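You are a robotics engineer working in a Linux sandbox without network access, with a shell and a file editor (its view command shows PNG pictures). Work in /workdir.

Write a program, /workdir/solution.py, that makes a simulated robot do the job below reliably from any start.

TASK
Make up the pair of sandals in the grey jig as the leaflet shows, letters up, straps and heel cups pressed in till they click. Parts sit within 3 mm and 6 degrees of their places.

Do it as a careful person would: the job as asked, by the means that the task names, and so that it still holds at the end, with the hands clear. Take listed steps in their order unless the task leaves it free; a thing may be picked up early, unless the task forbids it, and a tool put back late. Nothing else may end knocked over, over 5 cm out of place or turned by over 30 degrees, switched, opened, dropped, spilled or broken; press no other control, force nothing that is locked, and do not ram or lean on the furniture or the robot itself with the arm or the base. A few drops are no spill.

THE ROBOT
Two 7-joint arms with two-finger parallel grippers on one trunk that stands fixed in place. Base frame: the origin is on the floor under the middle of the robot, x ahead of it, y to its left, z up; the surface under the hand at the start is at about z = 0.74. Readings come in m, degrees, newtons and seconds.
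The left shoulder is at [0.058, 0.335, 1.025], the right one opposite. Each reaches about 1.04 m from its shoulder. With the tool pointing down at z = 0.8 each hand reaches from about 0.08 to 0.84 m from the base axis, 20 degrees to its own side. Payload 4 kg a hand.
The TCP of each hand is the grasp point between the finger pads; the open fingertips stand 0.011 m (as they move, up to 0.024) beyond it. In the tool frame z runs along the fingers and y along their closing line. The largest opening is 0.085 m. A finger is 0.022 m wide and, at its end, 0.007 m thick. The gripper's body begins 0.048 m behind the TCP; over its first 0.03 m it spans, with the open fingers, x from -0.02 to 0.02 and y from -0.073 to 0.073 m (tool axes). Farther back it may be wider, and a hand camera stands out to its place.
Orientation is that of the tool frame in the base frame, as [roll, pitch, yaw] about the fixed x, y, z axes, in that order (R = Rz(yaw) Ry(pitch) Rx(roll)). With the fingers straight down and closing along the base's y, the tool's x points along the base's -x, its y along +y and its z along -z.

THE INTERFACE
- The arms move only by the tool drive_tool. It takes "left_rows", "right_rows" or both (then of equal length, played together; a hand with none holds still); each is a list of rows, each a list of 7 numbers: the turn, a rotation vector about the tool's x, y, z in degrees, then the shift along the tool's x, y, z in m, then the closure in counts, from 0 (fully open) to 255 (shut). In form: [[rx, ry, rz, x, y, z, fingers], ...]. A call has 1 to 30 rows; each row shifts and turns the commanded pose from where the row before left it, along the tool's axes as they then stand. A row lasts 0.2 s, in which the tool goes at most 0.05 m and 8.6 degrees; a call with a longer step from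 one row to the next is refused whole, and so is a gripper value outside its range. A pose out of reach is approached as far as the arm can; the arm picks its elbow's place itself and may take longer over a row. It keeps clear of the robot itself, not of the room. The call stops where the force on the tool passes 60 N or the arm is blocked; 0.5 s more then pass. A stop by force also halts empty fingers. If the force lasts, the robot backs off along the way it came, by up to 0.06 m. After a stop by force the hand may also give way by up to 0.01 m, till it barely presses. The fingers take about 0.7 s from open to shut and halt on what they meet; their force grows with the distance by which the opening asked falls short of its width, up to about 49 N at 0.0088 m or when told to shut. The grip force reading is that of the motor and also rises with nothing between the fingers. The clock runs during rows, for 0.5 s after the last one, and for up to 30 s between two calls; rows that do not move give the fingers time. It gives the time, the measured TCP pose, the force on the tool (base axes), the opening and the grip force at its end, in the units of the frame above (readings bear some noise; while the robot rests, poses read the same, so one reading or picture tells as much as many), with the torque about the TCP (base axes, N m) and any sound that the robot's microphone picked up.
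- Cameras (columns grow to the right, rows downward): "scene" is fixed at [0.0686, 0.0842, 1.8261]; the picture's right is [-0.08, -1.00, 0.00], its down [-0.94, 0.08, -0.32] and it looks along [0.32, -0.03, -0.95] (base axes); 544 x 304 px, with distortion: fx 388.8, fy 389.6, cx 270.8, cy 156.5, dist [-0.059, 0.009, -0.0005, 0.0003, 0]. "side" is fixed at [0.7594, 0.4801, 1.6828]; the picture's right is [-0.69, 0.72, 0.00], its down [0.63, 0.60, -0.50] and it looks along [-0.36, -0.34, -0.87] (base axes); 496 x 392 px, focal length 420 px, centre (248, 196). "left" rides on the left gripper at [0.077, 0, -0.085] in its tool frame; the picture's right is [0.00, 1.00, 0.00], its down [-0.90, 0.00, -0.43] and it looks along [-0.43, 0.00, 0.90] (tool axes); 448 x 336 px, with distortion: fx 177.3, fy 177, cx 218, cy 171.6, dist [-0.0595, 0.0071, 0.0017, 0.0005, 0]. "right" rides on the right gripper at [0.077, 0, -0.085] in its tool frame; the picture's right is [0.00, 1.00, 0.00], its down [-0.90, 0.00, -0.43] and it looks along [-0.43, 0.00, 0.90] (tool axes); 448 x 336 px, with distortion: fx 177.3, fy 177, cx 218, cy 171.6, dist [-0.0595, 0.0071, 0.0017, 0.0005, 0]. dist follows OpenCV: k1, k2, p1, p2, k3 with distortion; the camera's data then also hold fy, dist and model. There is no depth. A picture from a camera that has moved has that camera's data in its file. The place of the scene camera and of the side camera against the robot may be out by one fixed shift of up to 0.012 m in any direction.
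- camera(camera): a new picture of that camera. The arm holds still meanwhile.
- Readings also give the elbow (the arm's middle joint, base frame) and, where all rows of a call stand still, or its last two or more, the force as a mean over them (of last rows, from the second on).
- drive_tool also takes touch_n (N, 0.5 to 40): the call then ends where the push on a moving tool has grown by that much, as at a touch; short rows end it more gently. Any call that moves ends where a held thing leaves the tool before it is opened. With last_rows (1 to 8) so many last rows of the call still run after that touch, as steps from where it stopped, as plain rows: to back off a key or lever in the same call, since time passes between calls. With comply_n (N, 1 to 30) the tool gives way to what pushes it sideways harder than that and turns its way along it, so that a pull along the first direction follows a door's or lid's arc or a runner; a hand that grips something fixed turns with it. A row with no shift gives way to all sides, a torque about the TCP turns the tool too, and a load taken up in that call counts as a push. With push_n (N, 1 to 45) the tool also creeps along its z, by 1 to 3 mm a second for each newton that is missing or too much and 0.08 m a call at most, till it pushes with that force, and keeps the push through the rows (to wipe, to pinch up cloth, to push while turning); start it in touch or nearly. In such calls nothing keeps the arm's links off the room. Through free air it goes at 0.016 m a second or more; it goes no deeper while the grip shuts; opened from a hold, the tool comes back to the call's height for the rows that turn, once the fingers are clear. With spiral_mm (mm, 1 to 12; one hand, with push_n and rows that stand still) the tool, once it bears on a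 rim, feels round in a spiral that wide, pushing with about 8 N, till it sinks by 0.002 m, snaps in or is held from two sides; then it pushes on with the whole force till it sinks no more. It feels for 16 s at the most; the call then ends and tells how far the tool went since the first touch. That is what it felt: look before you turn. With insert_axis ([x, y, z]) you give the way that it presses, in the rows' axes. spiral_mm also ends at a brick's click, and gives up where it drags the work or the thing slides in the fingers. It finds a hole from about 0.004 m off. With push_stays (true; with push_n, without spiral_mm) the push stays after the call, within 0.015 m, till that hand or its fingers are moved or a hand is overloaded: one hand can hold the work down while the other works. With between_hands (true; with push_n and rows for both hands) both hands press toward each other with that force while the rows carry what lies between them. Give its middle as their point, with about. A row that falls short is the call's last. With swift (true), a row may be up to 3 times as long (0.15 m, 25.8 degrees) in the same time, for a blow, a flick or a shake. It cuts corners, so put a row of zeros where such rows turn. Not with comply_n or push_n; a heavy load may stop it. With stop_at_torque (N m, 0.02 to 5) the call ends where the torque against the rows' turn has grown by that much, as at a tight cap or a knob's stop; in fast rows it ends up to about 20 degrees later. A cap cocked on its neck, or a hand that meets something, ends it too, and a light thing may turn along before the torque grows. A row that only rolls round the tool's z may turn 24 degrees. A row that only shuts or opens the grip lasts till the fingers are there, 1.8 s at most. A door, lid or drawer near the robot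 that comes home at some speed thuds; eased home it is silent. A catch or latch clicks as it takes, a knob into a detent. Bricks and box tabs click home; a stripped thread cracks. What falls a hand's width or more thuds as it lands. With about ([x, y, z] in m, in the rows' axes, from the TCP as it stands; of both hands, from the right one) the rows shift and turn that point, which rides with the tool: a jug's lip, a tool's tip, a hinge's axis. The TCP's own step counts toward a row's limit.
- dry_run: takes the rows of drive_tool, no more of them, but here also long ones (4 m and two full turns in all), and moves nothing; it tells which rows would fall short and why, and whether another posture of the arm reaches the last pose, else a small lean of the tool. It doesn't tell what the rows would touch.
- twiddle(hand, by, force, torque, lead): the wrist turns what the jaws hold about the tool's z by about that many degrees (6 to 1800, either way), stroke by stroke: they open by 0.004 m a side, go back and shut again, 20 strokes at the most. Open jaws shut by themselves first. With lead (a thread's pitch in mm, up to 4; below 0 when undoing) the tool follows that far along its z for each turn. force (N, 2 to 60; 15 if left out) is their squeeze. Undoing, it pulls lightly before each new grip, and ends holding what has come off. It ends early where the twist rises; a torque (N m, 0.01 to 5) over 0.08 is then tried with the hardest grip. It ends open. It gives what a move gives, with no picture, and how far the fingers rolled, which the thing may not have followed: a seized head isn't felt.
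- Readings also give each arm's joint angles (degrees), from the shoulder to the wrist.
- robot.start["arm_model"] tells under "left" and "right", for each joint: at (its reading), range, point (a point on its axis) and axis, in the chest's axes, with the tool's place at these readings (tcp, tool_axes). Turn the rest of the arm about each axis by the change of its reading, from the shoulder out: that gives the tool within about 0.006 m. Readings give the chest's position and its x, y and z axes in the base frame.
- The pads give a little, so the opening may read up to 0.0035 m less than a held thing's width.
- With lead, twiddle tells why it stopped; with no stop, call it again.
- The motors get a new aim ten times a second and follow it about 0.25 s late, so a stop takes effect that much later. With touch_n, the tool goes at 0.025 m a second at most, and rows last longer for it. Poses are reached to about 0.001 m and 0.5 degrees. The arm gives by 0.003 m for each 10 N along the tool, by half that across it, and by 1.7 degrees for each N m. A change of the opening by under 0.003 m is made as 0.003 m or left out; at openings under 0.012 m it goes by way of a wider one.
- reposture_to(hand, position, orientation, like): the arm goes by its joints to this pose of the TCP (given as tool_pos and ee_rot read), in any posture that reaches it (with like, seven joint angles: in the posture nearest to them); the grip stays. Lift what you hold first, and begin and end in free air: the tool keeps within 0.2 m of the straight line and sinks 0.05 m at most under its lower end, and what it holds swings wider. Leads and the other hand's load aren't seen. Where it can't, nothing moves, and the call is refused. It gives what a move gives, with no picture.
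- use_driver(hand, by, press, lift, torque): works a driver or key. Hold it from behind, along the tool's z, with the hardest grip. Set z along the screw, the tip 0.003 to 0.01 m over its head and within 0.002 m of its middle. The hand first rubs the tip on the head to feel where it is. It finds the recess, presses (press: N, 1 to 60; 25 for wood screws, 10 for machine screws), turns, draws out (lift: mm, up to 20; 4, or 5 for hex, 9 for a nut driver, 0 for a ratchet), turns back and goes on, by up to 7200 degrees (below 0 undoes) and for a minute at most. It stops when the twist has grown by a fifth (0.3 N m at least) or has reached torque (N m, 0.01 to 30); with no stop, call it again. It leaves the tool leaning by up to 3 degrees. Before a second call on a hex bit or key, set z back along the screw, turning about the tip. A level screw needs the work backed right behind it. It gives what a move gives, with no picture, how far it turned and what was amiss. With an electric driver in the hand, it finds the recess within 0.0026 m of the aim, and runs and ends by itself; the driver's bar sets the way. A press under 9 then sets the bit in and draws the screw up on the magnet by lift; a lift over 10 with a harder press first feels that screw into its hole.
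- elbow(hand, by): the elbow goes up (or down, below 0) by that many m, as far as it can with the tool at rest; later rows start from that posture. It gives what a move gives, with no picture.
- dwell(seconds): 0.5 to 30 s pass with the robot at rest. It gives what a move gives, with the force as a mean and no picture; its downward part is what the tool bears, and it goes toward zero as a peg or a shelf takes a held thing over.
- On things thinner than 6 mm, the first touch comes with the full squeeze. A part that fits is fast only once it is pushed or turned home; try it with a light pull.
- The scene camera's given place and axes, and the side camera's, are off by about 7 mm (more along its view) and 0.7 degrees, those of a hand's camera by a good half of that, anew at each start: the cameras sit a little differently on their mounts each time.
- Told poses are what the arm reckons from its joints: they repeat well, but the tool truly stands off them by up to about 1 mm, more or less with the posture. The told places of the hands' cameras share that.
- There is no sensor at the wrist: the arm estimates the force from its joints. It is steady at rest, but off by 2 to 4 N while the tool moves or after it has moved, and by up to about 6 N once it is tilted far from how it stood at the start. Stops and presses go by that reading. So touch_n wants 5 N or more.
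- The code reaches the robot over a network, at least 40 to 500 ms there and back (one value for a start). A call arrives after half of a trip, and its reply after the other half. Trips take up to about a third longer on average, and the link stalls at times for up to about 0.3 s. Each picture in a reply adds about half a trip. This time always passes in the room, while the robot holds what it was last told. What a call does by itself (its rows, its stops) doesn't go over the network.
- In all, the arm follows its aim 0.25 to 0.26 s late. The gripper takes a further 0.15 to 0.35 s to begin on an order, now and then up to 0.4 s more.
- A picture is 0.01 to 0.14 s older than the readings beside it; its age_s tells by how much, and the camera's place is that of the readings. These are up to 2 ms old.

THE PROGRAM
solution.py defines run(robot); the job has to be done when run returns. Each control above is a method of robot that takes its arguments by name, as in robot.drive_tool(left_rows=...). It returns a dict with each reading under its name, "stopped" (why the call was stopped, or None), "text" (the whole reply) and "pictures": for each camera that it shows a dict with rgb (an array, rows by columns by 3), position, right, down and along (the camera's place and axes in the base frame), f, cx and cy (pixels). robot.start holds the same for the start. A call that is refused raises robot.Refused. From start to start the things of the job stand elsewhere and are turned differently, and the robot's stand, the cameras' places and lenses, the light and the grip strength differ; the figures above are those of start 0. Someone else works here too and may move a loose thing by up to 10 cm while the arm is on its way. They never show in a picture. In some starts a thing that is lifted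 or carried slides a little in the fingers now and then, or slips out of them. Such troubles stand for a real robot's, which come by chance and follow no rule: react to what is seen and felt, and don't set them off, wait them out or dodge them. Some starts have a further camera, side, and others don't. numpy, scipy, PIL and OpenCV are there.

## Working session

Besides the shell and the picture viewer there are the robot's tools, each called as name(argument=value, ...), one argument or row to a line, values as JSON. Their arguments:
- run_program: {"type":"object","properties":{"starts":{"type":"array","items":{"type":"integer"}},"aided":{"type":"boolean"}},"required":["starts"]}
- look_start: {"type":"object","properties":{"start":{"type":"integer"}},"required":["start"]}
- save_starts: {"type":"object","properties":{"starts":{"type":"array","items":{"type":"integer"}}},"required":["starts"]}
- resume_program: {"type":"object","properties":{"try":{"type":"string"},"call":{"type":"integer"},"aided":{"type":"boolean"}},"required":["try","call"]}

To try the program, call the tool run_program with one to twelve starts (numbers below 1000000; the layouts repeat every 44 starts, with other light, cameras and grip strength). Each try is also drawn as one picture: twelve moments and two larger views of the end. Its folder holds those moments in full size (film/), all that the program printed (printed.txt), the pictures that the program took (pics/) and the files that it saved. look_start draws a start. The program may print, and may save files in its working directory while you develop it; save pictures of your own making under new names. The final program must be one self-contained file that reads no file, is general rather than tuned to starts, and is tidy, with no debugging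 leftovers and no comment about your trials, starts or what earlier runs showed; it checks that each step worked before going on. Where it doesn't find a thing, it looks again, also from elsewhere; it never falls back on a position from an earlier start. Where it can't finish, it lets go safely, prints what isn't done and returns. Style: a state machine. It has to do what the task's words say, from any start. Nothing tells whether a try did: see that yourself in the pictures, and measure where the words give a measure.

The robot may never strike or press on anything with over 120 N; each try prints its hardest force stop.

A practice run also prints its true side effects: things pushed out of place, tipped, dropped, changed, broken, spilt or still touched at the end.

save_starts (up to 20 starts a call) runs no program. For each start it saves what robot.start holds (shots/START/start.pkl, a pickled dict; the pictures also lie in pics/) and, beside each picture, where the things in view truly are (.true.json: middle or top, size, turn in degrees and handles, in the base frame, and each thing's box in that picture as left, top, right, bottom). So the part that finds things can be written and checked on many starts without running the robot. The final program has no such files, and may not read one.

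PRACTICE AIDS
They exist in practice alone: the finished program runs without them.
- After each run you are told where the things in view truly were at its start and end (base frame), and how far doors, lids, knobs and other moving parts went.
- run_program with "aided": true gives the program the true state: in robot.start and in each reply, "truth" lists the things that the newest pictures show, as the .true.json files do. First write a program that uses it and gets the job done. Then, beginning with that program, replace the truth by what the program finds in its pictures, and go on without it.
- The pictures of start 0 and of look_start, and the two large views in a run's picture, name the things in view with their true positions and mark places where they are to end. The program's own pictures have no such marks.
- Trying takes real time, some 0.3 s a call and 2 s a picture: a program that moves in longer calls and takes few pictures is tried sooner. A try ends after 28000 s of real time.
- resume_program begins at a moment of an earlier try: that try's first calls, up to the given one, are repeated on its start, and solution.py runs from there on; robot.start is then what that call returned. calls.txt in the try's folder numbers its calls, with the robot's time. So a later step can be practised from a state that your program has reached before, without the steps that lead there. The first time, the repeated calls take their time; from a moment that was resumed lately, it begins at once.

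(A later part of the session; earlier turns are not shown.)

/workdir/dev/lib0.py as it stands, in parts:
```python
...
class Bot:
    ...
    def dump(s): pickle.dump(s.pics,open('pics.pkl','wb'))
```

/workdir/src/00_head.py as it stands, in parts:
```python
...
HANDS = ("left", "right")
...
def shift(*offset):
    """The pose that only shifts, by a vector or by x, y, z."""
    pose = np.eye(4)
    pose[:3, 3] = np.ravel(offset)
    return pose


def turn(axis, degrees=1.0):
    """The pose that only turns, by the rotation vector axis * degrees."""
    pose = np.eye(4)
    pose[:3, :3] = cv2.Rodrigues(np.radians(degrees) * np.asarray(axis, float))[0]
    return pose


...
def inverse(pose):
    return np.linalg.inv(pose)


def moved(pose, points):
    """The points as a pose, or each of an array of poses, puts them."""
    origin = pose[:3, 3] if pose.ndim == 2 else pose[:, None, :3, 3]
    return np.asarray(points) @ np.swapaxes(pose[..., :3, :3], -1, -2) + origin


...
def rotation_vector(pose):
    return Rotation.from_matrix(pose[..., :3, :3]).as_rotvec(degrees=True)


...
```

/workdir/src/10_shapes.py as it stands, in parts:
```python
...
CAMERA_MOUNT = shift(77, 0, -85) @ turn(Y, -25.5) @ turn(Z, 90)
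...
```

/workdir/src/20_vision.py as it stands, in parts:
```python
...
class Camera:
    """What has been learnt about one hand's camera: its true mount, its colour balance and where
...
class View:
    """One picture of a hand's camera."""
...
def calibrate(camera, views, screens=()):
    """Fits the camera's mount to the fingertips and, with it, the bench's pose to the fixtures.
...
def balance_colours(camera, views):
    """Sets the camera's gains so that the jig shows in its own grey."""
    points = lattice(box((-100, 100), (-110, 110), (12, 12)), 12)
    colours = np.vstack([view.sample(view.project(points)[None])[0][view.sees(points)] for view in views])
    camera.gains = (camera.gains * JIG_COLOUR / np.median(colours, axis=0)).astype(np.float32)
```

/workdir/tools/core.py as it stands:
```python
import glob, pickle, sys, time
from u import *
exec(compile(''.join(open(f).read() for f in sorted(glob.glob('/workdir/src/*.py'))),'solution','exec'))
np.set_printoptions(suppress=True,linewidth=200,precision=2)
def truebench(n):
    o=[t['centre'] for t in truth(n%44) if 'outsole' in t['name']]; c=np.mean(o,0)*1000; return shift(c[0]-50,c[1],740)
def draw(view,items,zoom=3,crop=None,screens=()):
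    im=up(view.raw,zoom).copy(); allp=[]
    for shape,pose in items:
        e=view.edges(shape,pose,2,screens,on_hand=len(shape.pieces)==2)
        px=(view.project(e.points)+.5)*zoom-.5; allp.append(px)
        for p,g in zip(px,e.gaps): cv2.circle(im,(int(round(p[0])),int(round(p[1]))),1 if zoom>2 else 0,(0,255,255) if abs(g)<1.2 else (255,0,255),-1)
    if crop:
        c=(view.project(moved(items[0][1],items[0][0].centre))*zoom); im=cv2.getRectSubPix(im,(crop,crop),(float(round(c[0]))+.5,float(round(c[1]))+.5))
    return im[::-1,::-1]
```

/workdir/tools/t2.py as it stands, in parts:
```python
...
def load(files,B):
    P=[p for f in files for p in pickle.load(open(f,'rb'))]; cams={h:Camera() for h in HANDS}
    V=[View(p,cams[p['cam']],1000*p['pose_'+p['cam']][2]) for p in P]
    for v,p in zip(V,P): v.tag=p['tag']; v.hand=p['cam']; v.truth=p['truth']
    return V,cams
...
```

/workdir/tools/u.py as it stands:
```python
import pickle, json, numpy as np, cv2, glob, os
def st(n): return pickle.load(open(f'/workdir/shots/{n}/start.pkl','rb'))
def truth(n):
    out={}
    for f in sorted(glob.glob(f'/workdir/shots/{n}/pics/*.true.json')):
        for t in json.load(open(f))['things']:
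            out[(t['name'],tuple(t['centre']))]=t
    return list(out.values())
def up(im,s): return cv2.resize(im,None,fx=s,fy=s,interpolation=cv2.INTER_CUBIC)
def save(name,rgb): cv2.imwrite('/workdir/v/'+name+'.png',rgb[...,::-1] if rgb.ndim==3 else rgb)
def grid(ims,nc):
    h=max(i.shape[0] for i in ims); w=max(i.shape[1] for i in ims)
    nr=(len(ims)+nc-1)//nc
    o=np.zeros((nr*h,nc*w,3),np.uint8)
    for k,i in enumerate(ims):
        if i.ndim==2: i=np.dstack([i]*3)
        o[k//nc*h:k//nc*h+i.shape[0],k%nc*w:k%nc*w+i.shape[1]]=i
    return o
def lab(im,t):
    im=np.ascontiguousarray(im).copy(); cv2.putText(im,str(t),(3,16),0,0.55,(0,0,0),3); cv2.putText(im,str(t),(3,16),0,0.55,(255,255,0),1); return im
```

run_program(
  starts=[2,4,6,12,14,17,22,28,39,40,43],
)

```text
start 2: the program ran to its end; ended at 41 s after 28 calls; force stops 0; side effects: none; picture: runs/010_start2/film.png
truly, at the start (base frame, m): left sandal outsole middle [0.585, 0.25, 0.77], turned 0.0 degrees; left sandal midsole middle [0.585, 0.352, 0.763], turned 0.0 degrees; left sandal footbed middle [0.585, 0.454, 0.764], turned 0.0 degrees; orange heel cushion middle [0.358, 0.171, 0.745], turned -61.0 degrees; right sandal outsole middle [0.585, -0.13, 0.77], turned 0.0 degrees; right sandal midsole middle [0.585, -0.232, 0.763], turned 0.0 degrees; right sandal footbed middle [0.585, -0.334, 0.764], turned 0.0 degrees; orange heel cushion middle [0.486, -0.147, 0.745], turned -76.0 degrees; red strap middle [0.674, 0.142, 0.75], turned 5.0 degrees; yellow strap middle [0.349, 0.342, 0.747], turned -175.0 degrees; blue strap middle [0.423, 0.338, 0.775], turned -90.0 degrees; green heel cup middle [0.423, 0.528, 0.764], turned -103.0 degrees; red strap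 middle [0.389, 0.096, 0.747], turned 125.0 degrees; yellow strap middle [0.427, 0.033, 0.759], turned -163.0 degrees; blue strap middle [0.423, -0.222, 0.775], turned -90.0 degrees; green heel cup middle [0.423, -0.285, 0.768], turned -90.0 degrees
truly, at the end (base frame, m): left sandal outsole middle [0.585, 0.25, 0.77], turned 0.0 degrees; left sandal midsole middle [0.585, 0.352, 0.763], turned 0.0 degrees; left sandal footbed middle [0.585, 0.454, 0.764], turned 0.0 degrees; orange heel cushion middle [0.358, 0.171, 0.745], turned -61.0 degrees; right sandal outsole middle [0.585, -0.13, 0.77], turned 0.0 degrees; right sandal midsole middle [0.585, -0.232, 0.763], turned 0.0 degrees; right sandal footbed middle [0.585, -0.334, 0.764], turned 0.0 degrees; orange heel cushion middle [0.486, -0.147, 0.745], turned -76.0 degrees; red strap middle [0.674, 0.142, 0.75], turned 5.0 degrees; yellow strap middle [0.349, 0.342, 0.747], turned -175.0 degrees; blue strap middle [0.423, 0.338, 0.775], turned -90.0 degrees; green heel cup middle [0.423, 0.528, 0.764], turned -103.0 degrees; red strap middle [0.389, 0.096, 0.747], turned 125.0 degrees; yellow strap middle [0.427, 0.033, 0.759], turned -163.0 degrees; blue strap middle [0.423, -0.222, 0.775], turned -90.0 degrees; green heel cup middle [0.423, -0.285, 0.768], turned -90.0 degrees
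[535.  60. 740.]
left 8.2 [-48.1, 4.2, -28.1, 102.0, 2.1, 74.5, 19.8] None
right 15.1 [-41.0, 3.5, -20.0, 102.5, 1.2, 74.1, 20.8] None

start 4: the program ran to its end; ended at 47 s after 28 calls; force stops 0; side effects: none; picture: runs/010_start4/film.png
truly, at the start (base frame, m): left sandal outsole middle [0.585, 0.2, 0.77], turned 0.0 degrees; left sandal midsole middle [0.585, 0.302, 0.763], turned 0.0 degrees; left sandal footbed middle [0.58, 0.404, 0.764], turned -4.0 degrees; orange heel cushion middle [0.364, 0.386, 0.745], turned 49.0 degrees; right sandal outsole middle [0.585, -0.18, 0.77], turned 0.0 degrees; right sandal midsole middle [0.585, -0.282, 0.763], turned 0.0 degrees; right sandal footbed middle [0.577, -0.377, 0.764], turned 4.0 degrees; orange heel cushion middle [0.434, -0.178, 0.76], turned -36.0 degrees; red strap middle [0.377, 0.148, 0.747], turned 14.0 degrees; yellow strap middle [0.489, 0.299, 0.759], turned -171.0 degrees; blue strap middle [0.423, 0.288, 0.775], turned -90.0 degrees; green heel cup middle [0.423, 0.355, 0.768], turned -90.0 degrees; red strap middle [0.391, -0.091, 0.747], turned -105.0 degrees; yellow strap middle [0.36, -0.459, 0.747], turned 177.0 degrees; blue strap middle [0.423, -0.272, 0.775], turned -90.0 degrees; green heel cup middle [0.423, -0.335, 0.768], turned -90.0 degrees
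truly, at the end (base frame, m): left sandal outsole middle [0.585, 0.2, 0.77], turned 0.0 degrees; left sandal midsole middle [0.585, 0.302, 0.763], turned 0.0 degrees; left sandal footbed middle [0.58, 0.404, 0.764], turned -4.0 degrees; orange heel cushion middle [0.364, 0.386, 0.745], turned 49.0 degrees; right sandal outsole middle [0.585, -0.18, 0.77], turned 0.0 degrees; right sandal midsole middle [0.585, -0.282, 0.763], turned 0.0 degrees; right sandal footbed middle [0.577, -0.377, 0.764], turned 4.0 degrees; orange heel cushion middle [0.434, -0.178, 0.76], turned -36.0 degrees; red strap middle [0.377, 0.148, 0.747], turned 14.0 degrees; yellow strap middle [0.489, 0.299, 0.759], turned -171.0 degrees; blue strap middle [0.423, 0.288, 0.775], turned -90.0 degrees; green heel cup middle [0.423, 0.355, 0.768], turned -90.0 degrees; red strap middle [0.391, -0.091, 0.747], turned -105.0 degrees; yellow strap middle [0.36, -0.459, 0.747], turned 177.0 degrees; blue strap middle [0.423, -0.272, 0.775], turned -90.0 degrees; green heel cup middle [0.423, -0.335, 0.768], turned -90.0 degrees
[535.   5. 740.]
left 7.7 [-41.8, 3.6, -21.0, 102.5, 1.3, 74.2, 20.5] None
right 14.9 [-42.9, 3.6, -22.1, 102.4, 1.4, 74.3, 20.4] None

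start 6: the program ran to its end; ended at 44 s after 28 calls; force stops 0; side effects: none; picture: runs/010_start6/film.png
truly, at the start (base frame, m): left sandal outsole middle [0.635, 0.15, 0.77], turned 0.0 degrees; left sandal midsole middle [0.635, 0.252, 0.763], turned 0.0 degrees; left sandal footbed middle [0.635, 0.354, 0.764], turned 0.0 degrees; orange heel cushion middle [0.502, 0.382, 0.76], turned 30.0 degrees; right sandal outsole middle [0.635, -0.23, 0.77], turned 0.0 degrees; right sandal midsole middle [0.635, -0.332, 0.763], turned 0.0 degrees; right sandal footbed middle [0.627, -0.427, 0.764], turned -2.0 degrees; orange heel cushion middle [0.426, -0.463, 0.752], turned 164.0 degrees; red strap middle [0.407, 0.223, 0.747], turned -173.0 degrees; yellow strap middle [0.466, 0.096, 0.755], turned 90.0 degrees; blue strap middle [0.473, 0.238, 0.775], turned -90.0 degrees; green heel cup middle [0.473, 0.305, 0.768], turned -90.0 degrees; red strap middle [0.431, 0.025, 0.747], turned 39.0 degrees; yellow strap middle [0.428, -0.145, 0.747], turned -17.0 degrees; blue strap middle [0.473, -0.322, 0.775], turned -90.0 degrees; green heel cup middle [0.473, -0.385, 0.768], turned -90.0 degrees
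truly, at the end (base frame, m): left sandal outsole middle [0.635, 0.15, 0.77], turned 0.0 degrees; left sandal midsole middle [0.635, 0.252, 0.763], turned 0.0 degrees; left sandal footbed middle [0.635, 0.354, 0.764], turned 0.0 degrees; orange heel cushion middle [0.502, 0.382, 0.76], turned 30.0 degrees; right sandal outsole middle [0.635, -0.23, 0.77], turned 0.0 degrees; right sandal midsole middle [0.635, -0.332, 0.763], turned 0.0 degrees; right sandal footbed middle [0.627, -0.427, 0.764], turned -2.0 degrees; orange heel cushion middle [0.426, -0.463, 0.752], turned 164.0 degrees; red strap middle [0.407, 0.223, 0.747], turned -173.0 degrees; yellow strap middle [0.466, 0.096, 0.755], turned 90.0 degrees; blue strap middle [0.473, 0.238, 0.775], turned -90.0 degrees; green heel cup middle [0.473, 0.305, 0.768], turned -90.0 degrees; red strap middle [0.431, 0.025, 0.747], turned 39.0 degrees; yellow strap middle [0.428, -0.145, 0.747], turned -17.0 degrees; blue strap middle [0.473, -0.322, 0.775], turned -90.0 degrees; green heel cup middle [0.473, -0.385, 0.768], turned -90.0 degrees
[585. -40. 740.]
left 7.5 [-40.5, 3.6, -19.8, 102.4, 1.4, 74.2, 20.6] None
right 14.4 [-50.9, 4.2, -30.9, 102.2, 2.3, 74.3, 19.5] None

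start 12: the program ran to its end; ended at 51 s after 28 calls; force stops 0; side effects: none; picture: runs/010_start12/film.png
truly, at the start (base frame, m): left sandal outsole middle [0.635, 0.2, 0.77], turned 0.0 degrees; left sandal midsole middle [0.635, 0.302, 0.763], turned 0.0 degrees; left sandal footbed middle [0.633, 0.402, 0.764], turned 1.0 degrees; orange heel cushion middle [0.432, 0.147, 0.745], turned -155.0 degrees; right sandal outsole middle [0.635, -0.18, 0.77], turned 0.0 degrees; right sandal midsole middle [0.63, -0.278, 0.763], turned -4.0 degrees; right sandal footbed middle [0.634, -0.373, 0.763], turned 3.0 degrees; orange heel cushion middle [0.417, -0.315, 0.745], turned -91.0 degrees; red strap middle [0.531, 0.285, 0.759], turned -159.0 degrees; yellow strap middle [0.539, 0.483, 0.747], turned 153.0 degrees; blue strap middle [0.473, 0.288, 0.775], turned -90.0 degrees; green heel cup middle [0.473, 0.355, 0.768], turned -90.0 degrees; red strap middle [0.435, -0.086, 0.747], turned -164.0 degrees; yellow strap middle [0.439, 0.026, 0.747], turned 148.0 degrees; blue strap middle [0.473, -0.272, 0.775], turned -90.0 degrees; green heel cup middle [0.473, -0.335, 0.768], turned -90.0 degrees
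truly, at the end (base frame, m): left sandal outsole middle [0.635, 0.2, 0.77], turned 0.0 degrees; left sandal midsole middle [0.635, 0.302, 0.763], turned 0.0 degrees; left sandal footbed middle [0.633, 0.402, 0.764], turned 1.0 degrees; orange heel cushion middle [0.432, 0.147, 0.745], turned -155.0 degrees; right sandal outsole middle [0.635, -0.18, 0.77], turned 0.0 degrees; right sandal midsole middle [0.63, -0.278, 0.763], turned -4.0 degrees; right sandal footbed middle [0.634, -0.373, 0.763], turned 3.0 degrees; orange heel cushion middle [0.417, -0.315, 0.745], turned -91.0 degrees; red strap middle [0.531, 0.285, 0.759], turned -159.0 degrees; yellow strap middle [0.539, 0.483, 0.747], turned 153.0 degrees; blue strap middle [0.473, 0.288, 0.775], turned -90.0 degrees; green heel cup middle [0.473, 0.355, 0.768], turned -90.0 degrees; red strap middle [0.435, -0.086, 0.747], turned -164.0 degrees; yellow strap middle [0.439, 0.026, 0.747], turned 148.0 degrees; blue strap middle [0.473, -0.272, 0.775], turned -90.0 degrees; green heel cup middle [0.473, -0.335, 0.768], turned -90.0 degrees
[585.  10. 740.]
left 8.5 [-41.8, 3.8, -21.0, 102.3, 1.3, 74.4, 20.4] None
right 15.6 [-45.7, 4.0, -25.3, 102.2, 1.8, 74.4, 20.2] None

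start 14: the program ran to its end; ended at 41 s after 28 calls; force stops 0; side effects: none; picture: runs/010_start14/film.png
truly, at the start (base frame, m): left sandal outsole middle [0.535, 0.15, 0.77], turned 0.0 degrees; left sandal midsole middle [0.535, 0.252, 0.763], turned 0.0 degrees; left sandal footbed middle [0.535, 0.348, 0.764], turned -1.0 degrees; orange heel cushion middle [0.309, 0.369, 0.745], turned -180.0 degrees; right sandal outsole middle [0.535, -0.23, 0.77], turned 0.0 degrees; right sandal midsole middle [0.535, -0.332, 0.763], turned 0.0 degrees; right sandal footbed middle [0.534, -0.428, 0.764], turned 2.0 degrees; orange heel cushion middle [0.367, -0.278, 0.76], turned 114.0 degrees; red strap middle [0.331, 0.29, 0.762], turned 176.0 degrees; yellow strap middle [0.373, 0.189, 0.77], turned -90.0 degrees; blue strap middle [0.373, 0.238, 0.775], turned -90.0 degrees; green heel cup middle [0.348, 0.438, 0.764], turned 146.0 degrees; red strap middle [0.31, -0.447, 0.747], turned 165.0 degrees; yellow strap middle [0.337, -0.361, 0.766], turned -6.0 degrees; blue strap middle [0.373, -0.322, 0.775], turned -90.0 degrees; green heel cup middle [0.373, -0.385, 0.768], turned -90.0 degrees
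truly, at the end (base frame, m): left sandal outsole middle [0.535, 0.15, 0.77], turned 0.0 degrees; left sandal midsole middle [0.535, 0.252, 0.763], turned 0.0 degrees; left sandal footbed middle [0.535, 0.348, 0.764], turned -1.0 degrees; orange heel cushion middle [0.309, 0.369, 0.745], turned -180.0 degrees; right sandal outsole middle [0.535, -0.23, 0.77], turned 0.0 degrees; right sandal midsole middle [0.535, -0.332, 0.763], turned 0.0 degrees; right sandal footbed middle [0.534, -0.428, 0.764], turned 2.0 degrees; orange heel cushion middle [0.367, -0.278, 0.76], turned 114.0 degrees; red strap middle [0.331, 0.29, 0.762], turned 176.0 degrees; yellow strap middle [0.373, 0.189, 0.77], turned -90.0 degrees; blue strap middle [0.373, 0.238, 0.775], turned -90.0 degrees; green heel cup middle [0.348, 0.438, 0.764], turned 146.0 degrees; red strap middle [0.31, -0.447, 0.747], turned 165.0 degrees; yellow strap middle [0.337, -0.361, 0.766], turned -6.0 degrees; blue strap middle [0.373, -0.322, 0.775], turned -90.0 degrees; green heel cup middle [0.373, -0.385, 0.768], turned -90.0 degrees
[485. -35. 740.]
left 7.6 [-42.1, 3.5, -21.5, 102.6, 1.5, 74.0, 20.4] None
right 14.3 [-50.9, 4.4, -31.0, 102.1, 2.5, 74.4, 19.5] None

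start 17: the program ran to its end; ended at 47 s after 28 calls; force stops 0; side effects: none; picture: runs/010_start17/film.png
truly, at the start (base frame, m): left sandal outsole middle [0.535, 0.3, 0.77], turned 0.0 degrees; left sandal midsole middle [0.535, 0.402, 0.763], turned 0.0 degrees; left sandal footbed middle [0.535, 0.504, 0.764], turned 0.0 degrees; orange heel cushion middle [0.315, 0.561, 0.745], turned -62.0 degrees; right sandal outsole middle [0.535, -0.08, 0.77], turned 0.0 degrees; right sandal midsole middle [0.535, -0.182, 0.763], turned 0.0 degrees; right sandal footbed middle [0.535, -0.284, 0.764], turned 0.0 degrees; orange heel cushion middle [0.322, -0.237, 0.749], turned -7.0 degrees; red strap middle [0.429, 0.266, 0.747], turned -136.0 degrees; yellow strap middle [0.413, 0.568, 0.747], turned 26.0 degrees; blue strap middle [0.373, 0.388, 0.775], turned -90.0 degrees; green heel cup middle [0.34, 0.242, 0.764], turned -53.0 degrees; red strap middle [0.336, -0.006, 0.747], turned -71.0 degrees; yellow strap middle [0.353, -0.324, 0.757], turned -120.0 degrees; blue strap middle [0.373, -0.172, 0.775], turned -90.0 degrees; green heel cup middle [0.373, -0.235, 0.768], turned -90.0 degrees
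truly, at the end (base frame, m): left sandal outsole middle [0.535, 0.3, 0.77], turned 0.0 degrees; left sandal midsole middle [0.535, 0.402, 0.763], turned 0.0 degrees; left sandal footbed middle [0.535, 0.504, 0.764], turned 0.0 degrees; orange heel cushion middle [0.315, 0.561, 0.745], turned -62.0 degrees; right sandal outsole middle [0.535, -0.08, 0.77], turned 0.0 degrees; right sandal midsole middle [0.535, -0.182, 0.763], turned 0.0 degrees; right sandal footbed middle [0.535, -0.284, 0.764], turned 0.0 degrees; orange heel cushion middle [0.322, -0.237, 0.749], turned -7.0 degrees; red strap middle [0.429, 0.266, 0.747], turned -136.0 degrees; yellow strap middle [0.413, 0.568, 0.747], turned 26.0 degrees; blue strap middle [0.373, 0.388, 0.775], turned -90.0 degrees; green heel cup middle [0.34, 0.242, 0.764], turned -53.0 degrees; red strap middle [0.336, -0.006, 0.747], turned -71.0 degrees; yellow strap middle [0.353, -0.324, 0.757], turned -120.0 degrees; blue strap middle [0.373, -0.172, 0.775], turned -90.0 degrees; green heel cup middle [0.373, -0.235, 0.768], turned -90.0 degrees
[485. 110. 740.]
left 9.9 [-46.3, 4.1, -26.0, 102.2, 1.8, 74.4, 20.0] None
right 16.8 [-39.1, 3.6, -18.1, 102.3, 1.1, 74.4, 21.0] None

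start 22: the program ran to its end; ended at 43 s after 28 calls; force stops 0; side effects: none; picture: runs/010_start22/film.png
truly, at the start (base frame, m): left sandal outsole middle [0.585, 0.1, 0.77], turned 0.0 degrees; left sandal midsole middle [0.585, 0.202, 0.763], turned 0.0 degrees; left sandal footbed middle [0.585, 0.304, 0.764], turned 0.0 degrees; orange heel cushion middle [0.416, 0.373, 0.745], turned -168.0 degrees; right sandal outsole middle [0.585, -0.28, 0.77], turned 0.0 degrees; right sandal midsole middle [0.585, -0.382, 0.763], turned 0.0 degrees; right sandal footbed middle [0.585, -0.484, 0.764], turned 0.0 degrees; orange heel cushion middle [0.359, -0.546, 0.745], turned -22.0 degrees; red strap middle [0.679, -0.087, 0.747], turned 166.0 degrees; yellow strap middle [0.603, 0.386, 0.747], turned 93.0 degrees; blue strap middle [0.423, 0.188, 0.775], turned -90.0 degrees; green heel cup middle [0.423, 0.255, 0.768], turned -90.0 degrees; red strap middle [0.394, -0.128, 0.747], turned -31.0 degrees; yellow strap middle [0.423, -0.321, 0.77], turned -90.0 degrees; blue strap middle [0.423, -0.372, 0.775], turned -90.0 degrees; green heel cup middle [0.423, -0.435, 0.768], turned -90.0 degrees
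truly, at the end (base frame, m): left sandal outsole middle [0.585, 0.1, 0.77], turned 0.0 degrees; left sandal midsole middle [0.585, 0.202, 0.763], turned 0.0 degrees; left sandal footbed middle [0.585, 0.304, 0.764], turned 0.0 degrees; orange heel cushion middle [0.416, 0.373, 0.745], turned -168.0 degrees; right sandal outsole middle [0.585, -0.28, 0.77], turned 0.0 degrees; right sandal midsole middle [0.585, -0.382, 0.763], turned 0.0 degrees; right sandal footbed middle [0.585, -0.484, 0.764], turned 0.0 degrees; orange heel cushion middle [0.359, -0.546, 0.745], turned -22.0 degrees; red strap middle [0.679, -0.087, 0.747], turned 166.0 degrees; yellow strap middle [0.603, 0.386, 0.747], turned 93.0 degrees; blue strap middle [0.423, 0.188, 0.775], turned -90.0 degrees; green heel cup middle [0.423, 0.255, 0.768], turned -90.0 degrees; red strap middle [0.394, -0.128, 0.747], turned -31.0 degrees; yellow strap middle [0.423, -0.321, 0.77], turned -90.0 degrees; blue strap middle [0.423, -0.372, 0.775], turned -90.0 degrees; green heel cup middle [0.423, -0.435, 0.768], turned -90.0 degrees
[540. -90. 740.]
left 7.6 [-43.7, 3.9, -23.1, 102.2, 1.6, 74.4, 20.3] None
right 14.9 [-46.4, 3.9, -25.8, 102.3, 1.7, 74.2, 20.1] None

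start 28: the program ran to its end; ended at 46 s after 28 calls; force stops 0; side effects: none; picture: runs/010_start28/film.png
truly, at the start (base frame, m): left sandal outsole middle [0.685, 0.1, 0.77], turned 0.0 degrees; left sandal midsole middle [0.685, 0.202, 0.763], turned 0.0 degrees; left sandal footbed middle [0.685, 0.304, 0.764], turned 0.0 degrees; orange heel cushion middle [0.471, 0.286, 0.745], turned -119.0 degrees; right sandal outsole middle [0.685, -0.28, 0.77], turned 0.0 degrees; right sandal midsole middle [0.685, -0.382, 0.763], turned 0.0 degrees; right sandal footbed middle [0.684, -0.476, 0.764], turned 4.0 degrees; orange heel cushion middle [0.568, -0.276, 0.751], turned 82.0 degrees; red strap middle [0.517, -0.029, 0.756], turned 9.0 degrees; yellow strap middle [0.738, 0.389, 0.747], turned -29.0 degrees; blue strap middle [0.523, 0.188, 0.775], turned -90.0 degrees; green heel cup middle [0.571, 0.387, 0.764], turned 38.0 degrees; red strap middle [0.476, -0.258, 0.753], turned 162.0 degrees; yellow strap middle [0.482, -0.203, 0.747], turned -14.0 degrees; blue strap middle [0.523, -0.372, 0.775], turned -90.0 degrees; green heel cup middle [0.523, -0.435, 0.768], turned -90.0 degrees
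truly, at the end (base frame, m): left sandal outsole middle [0.685, 0.1, 0.77], turned 0.0 degrees; left sandal midsole middle [0.685, 0.202, 0.763], turned 0.0 degrees; left sandal footbed middle [0.685, 0.304, 0.764], turned 0.0 degrees; orange heel cushion middle [0.471, 0.286, 0.745], turned -119.0 degrees; right sandal outsole middle [0.685, -0.28, 0.77], turned 0.0 degrees; right sandal midsole middle [0.685, -0.382, 0.763], turned 0.0 degrees; right sandal footbed middle [0.684, -0.476, 0.764], turned 4.0 degrees; orange heel cushion middle [0.568, -0.276, 0.751], turned 82.0 degrees; red strap middle [0.517, -0.029, 0.756], turned 9.0 degrees; yellow strap middle [0.738, 0.389, 0.747], turned -29.0 degrees; blue strap middle [0.523, 0.188, 0.775], turned -90.0 degrees; green heel cup middle [0.571, 0.387, 0.764], turned 38.0 degrees; red strap middle [0.476, -0.258, 0.753], turned 162.0 degrees; yellow strap middle [0.482, -0.203, 0.747], turned -14.0 degrees; blue strap middle [0.523, -0.372, 0.775], turned -90.0 degrees; green heel cup middle [0.523, -0.435, 0.768], turned -90.0 degrees
[640. -90. 740.]
left 8.0 [-39.3, 3.6, -18.3, 102.4, 1.1, 74.4, 20.6] None
right 14.8 [-46.9, 4.0, -26.8, 102.2, 2.0, 74.3, 19.8] None

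start 39: the program ran to its end; ended at 46 s after 28 calls; force stops 0; side effects: none; picture: runs/010_start39/film.png
truly, at the start (base frame, m): left sandal outsole middle [0.635, 0.1, 0.77], turned 0.0 degrees; left sandal midsole middle [0.633, 0.195, 0.763], turned 0.0 degrees; left sandal footbed middle [0.635, 0.304, 0.764], turned 0.0 degrees; orange heel cushion middle [0.499, 0.378, 0.745], turned -58.0 degrees; right sandal outsole middle [0.635, -0.28, 0.77], turned 0.0 degrees; right sandal midsole middle [0.626, -0.369, 0.763], turned -2.0 degrees; right sandal footbed middle [0.635, -0.484, 0.764], turned 0.0 degrees; orange heel cushion middle [0.416, -0.543, 0.745], turned 170.0 degrees; red strap middle [0.445, -0.036, 0.747], turned -23.0 degrees; yellow strap middle [0.417, 0.358, 0.747], turned -70.0 degrees; blue strap middle [0.473, 0.188, 0.775], turned -90.0 degrees; green heel cup middle [0.473, 0.255, 0.768], turned -90.0 degrees; red strap middle [0.437, -0.298, 0.764], turned -147.0 degrees; yellow strap middle [0.404, -0.171, 0.747], turned 176.0 degrees; blue strap middle [0.473, -0.372, 0.775], turned -90.0 degrees; green heel cup middle [0.473, -0.435, 0.768], turned -90.0 degrees
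truly, at the end (base frame, m): left sandal outsole middle [0.635, 0.1, 0.77], turned 0.0 degrees; left sandal midsole middle [0.633, 0.195, 0.763], turned 0.0 degrees; left sandal footbed middle [0.635, 0.304, 0.764], turned 0.0 degrees; orange heel cushion middle [0.499, 0.378, 0.745], turned -58.0 degrees; right sandal outsole middle [0.635, -0.28, 0.77], turned 0.0 degrees; right sandal midsole middle [0.626, -0.369, 0.763], turned -2.0 degrees; right sandal footbed middle [0.635, -0.484, 0.764], turned 0.0 degrees; orange heel cushion middle [0.416, -0.543, 0.745], turned 170.0 degrees; red strap middle [0.445, -0.036, 0.747], turned -23.0 degrees; yellow strap middle [0.417, 0.358, 0.747], turned -70.0 degrees; blue strap middle [0.473, 0.188, 0.775], turned -90.0 degrees; green heel cup middle [0.473, 0.255, 0.768], turned -90.0 degrees; red strap middle [0.437, -0.298, 0.764], turned -147.0 degrees; yellow strap middle [0.404, -0.171, 0.747], turned 176.0 degrees; blue strap middle [0.473, -0.372, 0.775], turned -90.0 degrees; green heel cup middle [0.473, -0.435, 0.768], turned -90.0 degrees
[590. -95. 740.]
left 7.7 [-41.3, 3.7, -20.4, 102.4, 1.3, 74.3, 20.4] None
right 15.0 [-42.8, 3.7, -21.9, 102.4, 1.2, 74.2, 20.5] None

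start 40: the program ran to its end; ended at 40 s after 28 calls; force stops 0; side effects: none; picture: runs/010_start40/film.png
truly, at the start (base frame, m): left sandal outsole middle [0.685, 0.2, 0.77], turned 0.0 degrees; left sandal midsole middle [0.685, 0.288, 0.763], turned 0.0 degrees; left sandal footbed middle [0.683, 0.391, 0.763], turned -1.0 degrees; orange heel cushion middle [0.528, 0.41, 0.76], turned 163.0 degrees; right sandal outsole middle [0.685, -0.18, 0.77], turned 0.0 degrees; right sandal midsole middle [0.684, -0.281, 0.763], turned -6.0 degrees; right sandal footbed middle [0.684, -0.38, 0.764], turned -2.0 degrees; orange heel cushion middle [0.582, -0.017, 0.759], turned -88.0 degrees; red strap middle [0.514, 0.484, 0.747], turned 163.0 degrees; yellow strap middle [0.549, 0.162, 0.756], turned 118.0 degrees; blue strap middle [0.523, 0.288, 0.775], turned -90.0 degrees; green heel cup middle [0.523, 0.355, 0.768], turned -90.0 degrees; red strap middle [0.466, -0.156, 0.747], turned -25.0 degrees; yellow strap middle [0.493, -0.026, 0.747], turned -102.0 degrees; blue strap middle [0.523, -0.272, 0.775], turned -90.0 degrees; green heel cup middle [0.523, -0.335, 0.768], turned -90.0 degrees
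truly, at the end (base frame, m): left sandal outsole middle [0.685, 0.2, 0.77], turned 0.0 degrees; left sandal midsole middle [0.685, 0.288, 0.763], turned 0.0 degrees; left sandal footbed middle [0.683, 0.391, 0.763], turned -1.0 degrees; orange heel cushion middle [0.528, 0.41, 0.76], turned 163.0 degrees; right sandal outsole middle [0.685, -0.18, 0.77], turned 0.0 degrees; right sandal midsole middle [0.684, -0.281, 0.763], turned -6.0 degrees; right sandal footbed middle [0.684, -0.38, 0.764], turned -2.0 degrees; orange heel cushion middle [0.582, -0.017, 0.759], turned -88.0 degrees; red strap middle [0.514, 0.484, 0.747], turned 163.0 degrees; yellow strap middle [0.549, 0.162, 0.756], turned 118.0 degrees; blue strap middle [0.523, 0.288, 0.775], turned -90.0 degrees; green heel cup middle [0.523, 0.355, 0.768], turned -90.0 degrees; red strap middle [0.466, -0.156, 0.747], turned -25.0 degrees; yellow strap middle [0.493, -0.026, 0.747], turned -102.0 degrees; blue strap middle [0.523, -0.272, 0.775], turned -90.0 degrees; green heel cup middle [0.523, -0.335, 0.768], turned -90.0 degrees
[635.  10. 740.]
left 7.9 [-40.2, 3.6, -19.4, 102.3, 1.4, 74.3, 20.6] None
right 14.9 [-44.6, 3.7, -24.1, 102.5, 1.7, 74.0, 20.2] None

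start 43: the program ran to its end; ended at 42 s after 28 calls; force stops 0; side effects: none; picture: runs/010_start43/film.png
truly, at the start (base frame, m): left sandal outsole middle [0.535, 0.15, 0.77], turned 0.0 degrees; left sandal midsole middle [0.535, 0.252, 0.763], turned 0.0 degrees; left sandal footbed middle [0.534, 0.338, 0.762], turned -1.0 degrees; orange heel cushion middle [0.503, -0.014, 0.757], turned -69.0 degrees; right sandal outsole middle [0.535, -0.23, 0.77], turned 0.0 degrees; right sandal midsole middle [0.535, -0.332, 0.763], turned 0.0 degrees; right sandal footbed middle [0.535, -0.434, 0.764], turned 0.0 degrees; orange heel cushion middle [0.313, -0.488, 0.745], turned -19.0 degrees; red strap middle [0.341, -0.055, 0.747], turned -68.0 degrees; yellow strap middle [0.355, 0.044, 0.753], turned -180.0 degrees; blue strap middle [0.373, 0.238, 0.775], turned -90.0 degrees; green heel cup middle [0.373, 0.305, 0.768], turned -90.0 degrees; red strap middle [0.639, -0.54, 0.747], turned 55.0 degrees; yellow strap middle [0.334, -0.146, 0.747], turned -42.0 degrees; blue strap middle [0.373, -0.322, 0.775], turned -90.0 degrees; green heel cup middle [0.373, -0.385, 0.768], turned -90.0 degrees
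truly, at the end (base frame, m): left sandal outsole middle [0.535, 0.15, 0.77], turned 0.0 degrees; left sandal midsole middle [0.535, 0.252, 0.763], turned 0.0 degrees; left sandal footbed middle [0.534, 0.338, 0.762], turned -1.0 degrees; orange heel cushion middle [0.503, -0.014, 0.757], turned -69.0 degrees; right sandal outsole middle [0.535, -0.23, 0.77], turned 0.0 degrees; right sandal midsole middle [0.535, -0.332, 0.763], turned 0.0 degrees; right sandal footbed middle [0.535, -0.434, 0.764], turned 0.0 degrees; orange heel cushion middle [0.313, -0.488, 0.745], turned -19.0 degrees; red strap middle [0.341, -0.055, 0.747], turned -68.0 degrees; yellow strap middle [0.355, 0.044, 0.753], turned -180.0 degrees; blue strap middle [0.373, 0.238, 0.775], turned -90.0 degrees; green heel cup middle [0.373, 0.305, 0.768], turned -90.0 degrees; red strap middle [0.639, -0.54, 0.747], turned 55.0 degrees; yellow strap middle [0.334, -0.146, 0.747], turned -42.0 degrees; blue strap middle [0.373, -0.322, 0.775], turned -90.0 degrees; green heel cup middle [0.373, -0.385, 0.768], turned -90.0 degrees
[485. -40. 740.]
left 7.4 [-43.4, 3.5, -22.9, 102.5, 1.5, 73.9, 20.4] None
right 16.4 [-43.0, 3.7, -22.1, 102.4, 1.2, 74.2, 20.7] None
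```

```bash
cd /workdir; ls -l --time-style=full-iso runs/010*/pics.pkl | awk '{print $7,$9}' | sort | head -12 | tr '\n' ' '
cd tools; cat >> core.py <<'EOF'
SURV={int(f.split('start')[1].split('/')[0]):f for f in glob.glob('/workdir/runs/009*/pics.pkl')+glob.glob('/workdir/runs/010*/pics.pkl')}
def survey(n,fresh=False):
    cams={h:Camera() for h in HANDS}; P=pickle.load(open(SURV[n],'rb')); V=[View(p,cams[h],o) for h,p,o in P]; f=f'/workdir/dev/cal{n}.pkl'
    if os.path.exists(f) and not fresh:
        for h,d in pickle.load(open(f,'rb')).items(): cams[h].__dict__.update(d)
    else:
        for h,c in cams.items():
            c.bench=truebench(n)@shift(5,-5,0)@turn(Z,1); vs=[v for v in V if v.camera is c]; t=time.time(); s=calibrate(c,vs); balance_colours(c,vs); e=inverse(CAMERA_MOUNT)@c.mount
            print(n,h,round(s,2),(c.bench-truebench(n))[:3,3],rotation_vector(c.bench)[2].round(2),'mount',rotation_vector(e),e[:3,3],c.gains,round(time.time()-t,1))
        pickle.dump({h:c.__dict__ for h,c in cams.items()},open(f,'wb'))
    return V,cams
def truths(n): return [(t['name'],moved(inverse(truebench(n)),1000*np.array(t['centre'])),t['yaw'],t['tilt']) for t in truth(n%44)]
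EOF
cat > t5.py <<'EOF'
from core import *
for n in sorted(SURV): V,c=survey(n,True)
V,c=survey(28); save('a',grid([v.raw for v in V],4))
EOF
python3 t5.py
```

```text
14:50:55.683520970 runs/010_start22/pics.pkl 14:50:57.227521027 runs/010_start12/pics.pkl 14:50:58.376701168 runs/010_start17/pics.pkl 14:50:59.511521110 runs/010_start4/pics.pkl 14:51:08.055521423 runs/010_start39/pics.pkl 14:51:09.894284101 runs/010_start40/pics.pkl 14:51:11.589522790 runs/010_start14/pics.pkl 14:51:12.825129587 runs/010_start2/pics.pkl 14:51:25.611522064 runs/010_start43/pics.pkl 14:51:28.999522188 runs/010_start28/pics.pkl 14:51:29.856454772 runs/010_start6/pics.pkl 2 left 0.81 [-0.33  0.67 -0.65] 0.02 mount [0.57 0.46 0.29] [-2.18  1.95 -2.76] [0.83 0.84 0.84] 0.5
2 right 0.77 [ 0.75  0.36 -0.49] 0.07 mount [ 0.14 -0.44 -0.29] [ 3.5   4.53 -2.19] [0.9  0.89 0.89] 0.4
4 left 0.82 [-0.92 -0.5  -0.44] -0.04 mount [-0.06  0.11  0.11] [-0.49 -2.34 -0.05] [1.53 1.5  1.51] 0.4
4 right 0.8 [-0.06  0.61 -0.29] 0.08 mount [-0.05 -0.04 -0.21] [ 4.59 -1.63  0.26] [0.97 0.96 0.99] 0.4
6 left 0.82 [ 1.11 -0.49 -0.89] -0.01 mount [-0.08 -0.33  0.16] [-1.84  0.26 -1.2 ] [0.95 0.97 0.99] 0.3
6 right 0.79 [ 0.52  0.01 -0.66] 0.04 mount [-0.2  -0.2   0.23] [ 1.16  0.87 -6.31] [0.85 0.89 0.9 ] 0.4
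12 left 0.81 [ 0.03 -0.27 -1.78] 0.02 mount [ 0.29 -0.34  0.27] [ 0.77  3.09 -6.66] [1.1  1.09 1.1 ] 0.4
12 right 0.8 [ 0.12 -0.   -1.5 ] 0.0 mount [ 0.17 -0.07  0.07] [ 2.55  0.43 -9.84] [0.97 0.98 0.97] 0.4
14 left 0.81 [ 1.48  0.01 -1.29] 0.08 mount [ 0.07 -0.22  0.22] [-1.5  -3.66 -5.26] [0.83 0.86 0.88] 0.4
14 right 0.79 [ 0.56  0.16 -0.29] 0.04 mount [-0.31 -0.35 -0.02] [-4.4   0.96 -0.5 ] [0.92 0.91 0.93] 0.4
17 left 0.81 [ 1.77 -0.21 -0.92] -0.01 mount [-0.19  0.11 -0.05] [ 1.91 -2.42 -4.07] [0.83 0.85 0.86] 0.4
17 right 0.8 [-0.23  0.54 -0.34] 0.11 mount [-0.32  0.28 -0.31] [-0.16 -2.23  3.9 ] [1.01 1.   1.  ] 0.4
22 left 0.8 [ 0.41 -0.5  -1.04] -0.03 mount [ 0.72  0.31 -0.09] [-1.3  -1.37 -2.44] [1.13 1.14 1.21] 0.4
22 right 0.79 [ 0.38  0.57 -0.02] 0.09 mount [-0.13 -0.49  0.14] [-2.22 -0.82 -1.44] [0.82 0.84 0.87] 0.4
28 left 0.82 [ 1.42  0.39 -0.85] -0.05 mount [0.37 0.32 0.4 ] [-3.94 -0.97 -3.86] [0.86 0.86 0.84] 0.4
28 right 0.79 [0.26 0.55 0.12] 0.07 mount [ 0.09 -0.03 -0.44] [-0.08 -1.35  3.59] [0.82 0.84 0.83] 0.4
32 left 0.8 [ 0.21 -1.24 -1.07] -0.06 mount [ 0.19  0.16 -0.22] [ 0.51 -2.7   3.04] [0.86 0.88 0.89] 0.4
32 right 0.8 [ 0.72 -0.12 -0.59] -0.07 mount [-0.11  0.05  0.17] [ 3.14 -1.39  3.69] [0.93 0.93 0.92] 0.5
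39 left 0.81 [ 0.69 -1.4  -0.83] 0.01 mount [0.41 0.38 0.23] [ 0.73 -4.35  3.69] [1.03 1.02 1.01] 0.4
39 right 0.78 [ 1.21 -0.74 -0.2 ] -0.09 mount [-0.21  0.03  0.39] [-1.52  0.74  1.55] [1.02 1.04 1.04] 0.4
40 left 0.82 [-0.89 -1.17 -0.53] -0.06 mount [-0.15 -0.06 -0.01] [-4.33 -0.23  2.37] [0.96 1.01 1.08] 0.4
40 right 0.8 [0.04 0.79 0.06] 0.09 mount [-0.24 -0.36 -0.42] [ 1.23  1.16 -6.4 ] [0.75 0.74 0.76] 0.4
43 left 0.81 [-0.47 -0.58 -0.27] -0.12 mount [-0.25  0.02  0.28] [-0.57 -1.77  0.4 ] [0.89 0.89 0.85] 0.4
43 right 0.8 [ 0.27  0.63 -0.02] 0.03 mount [ 0.   -0.4   0.09] [2.95 1.47 3.95] [0.79 0.79 0.78] 0.4
```

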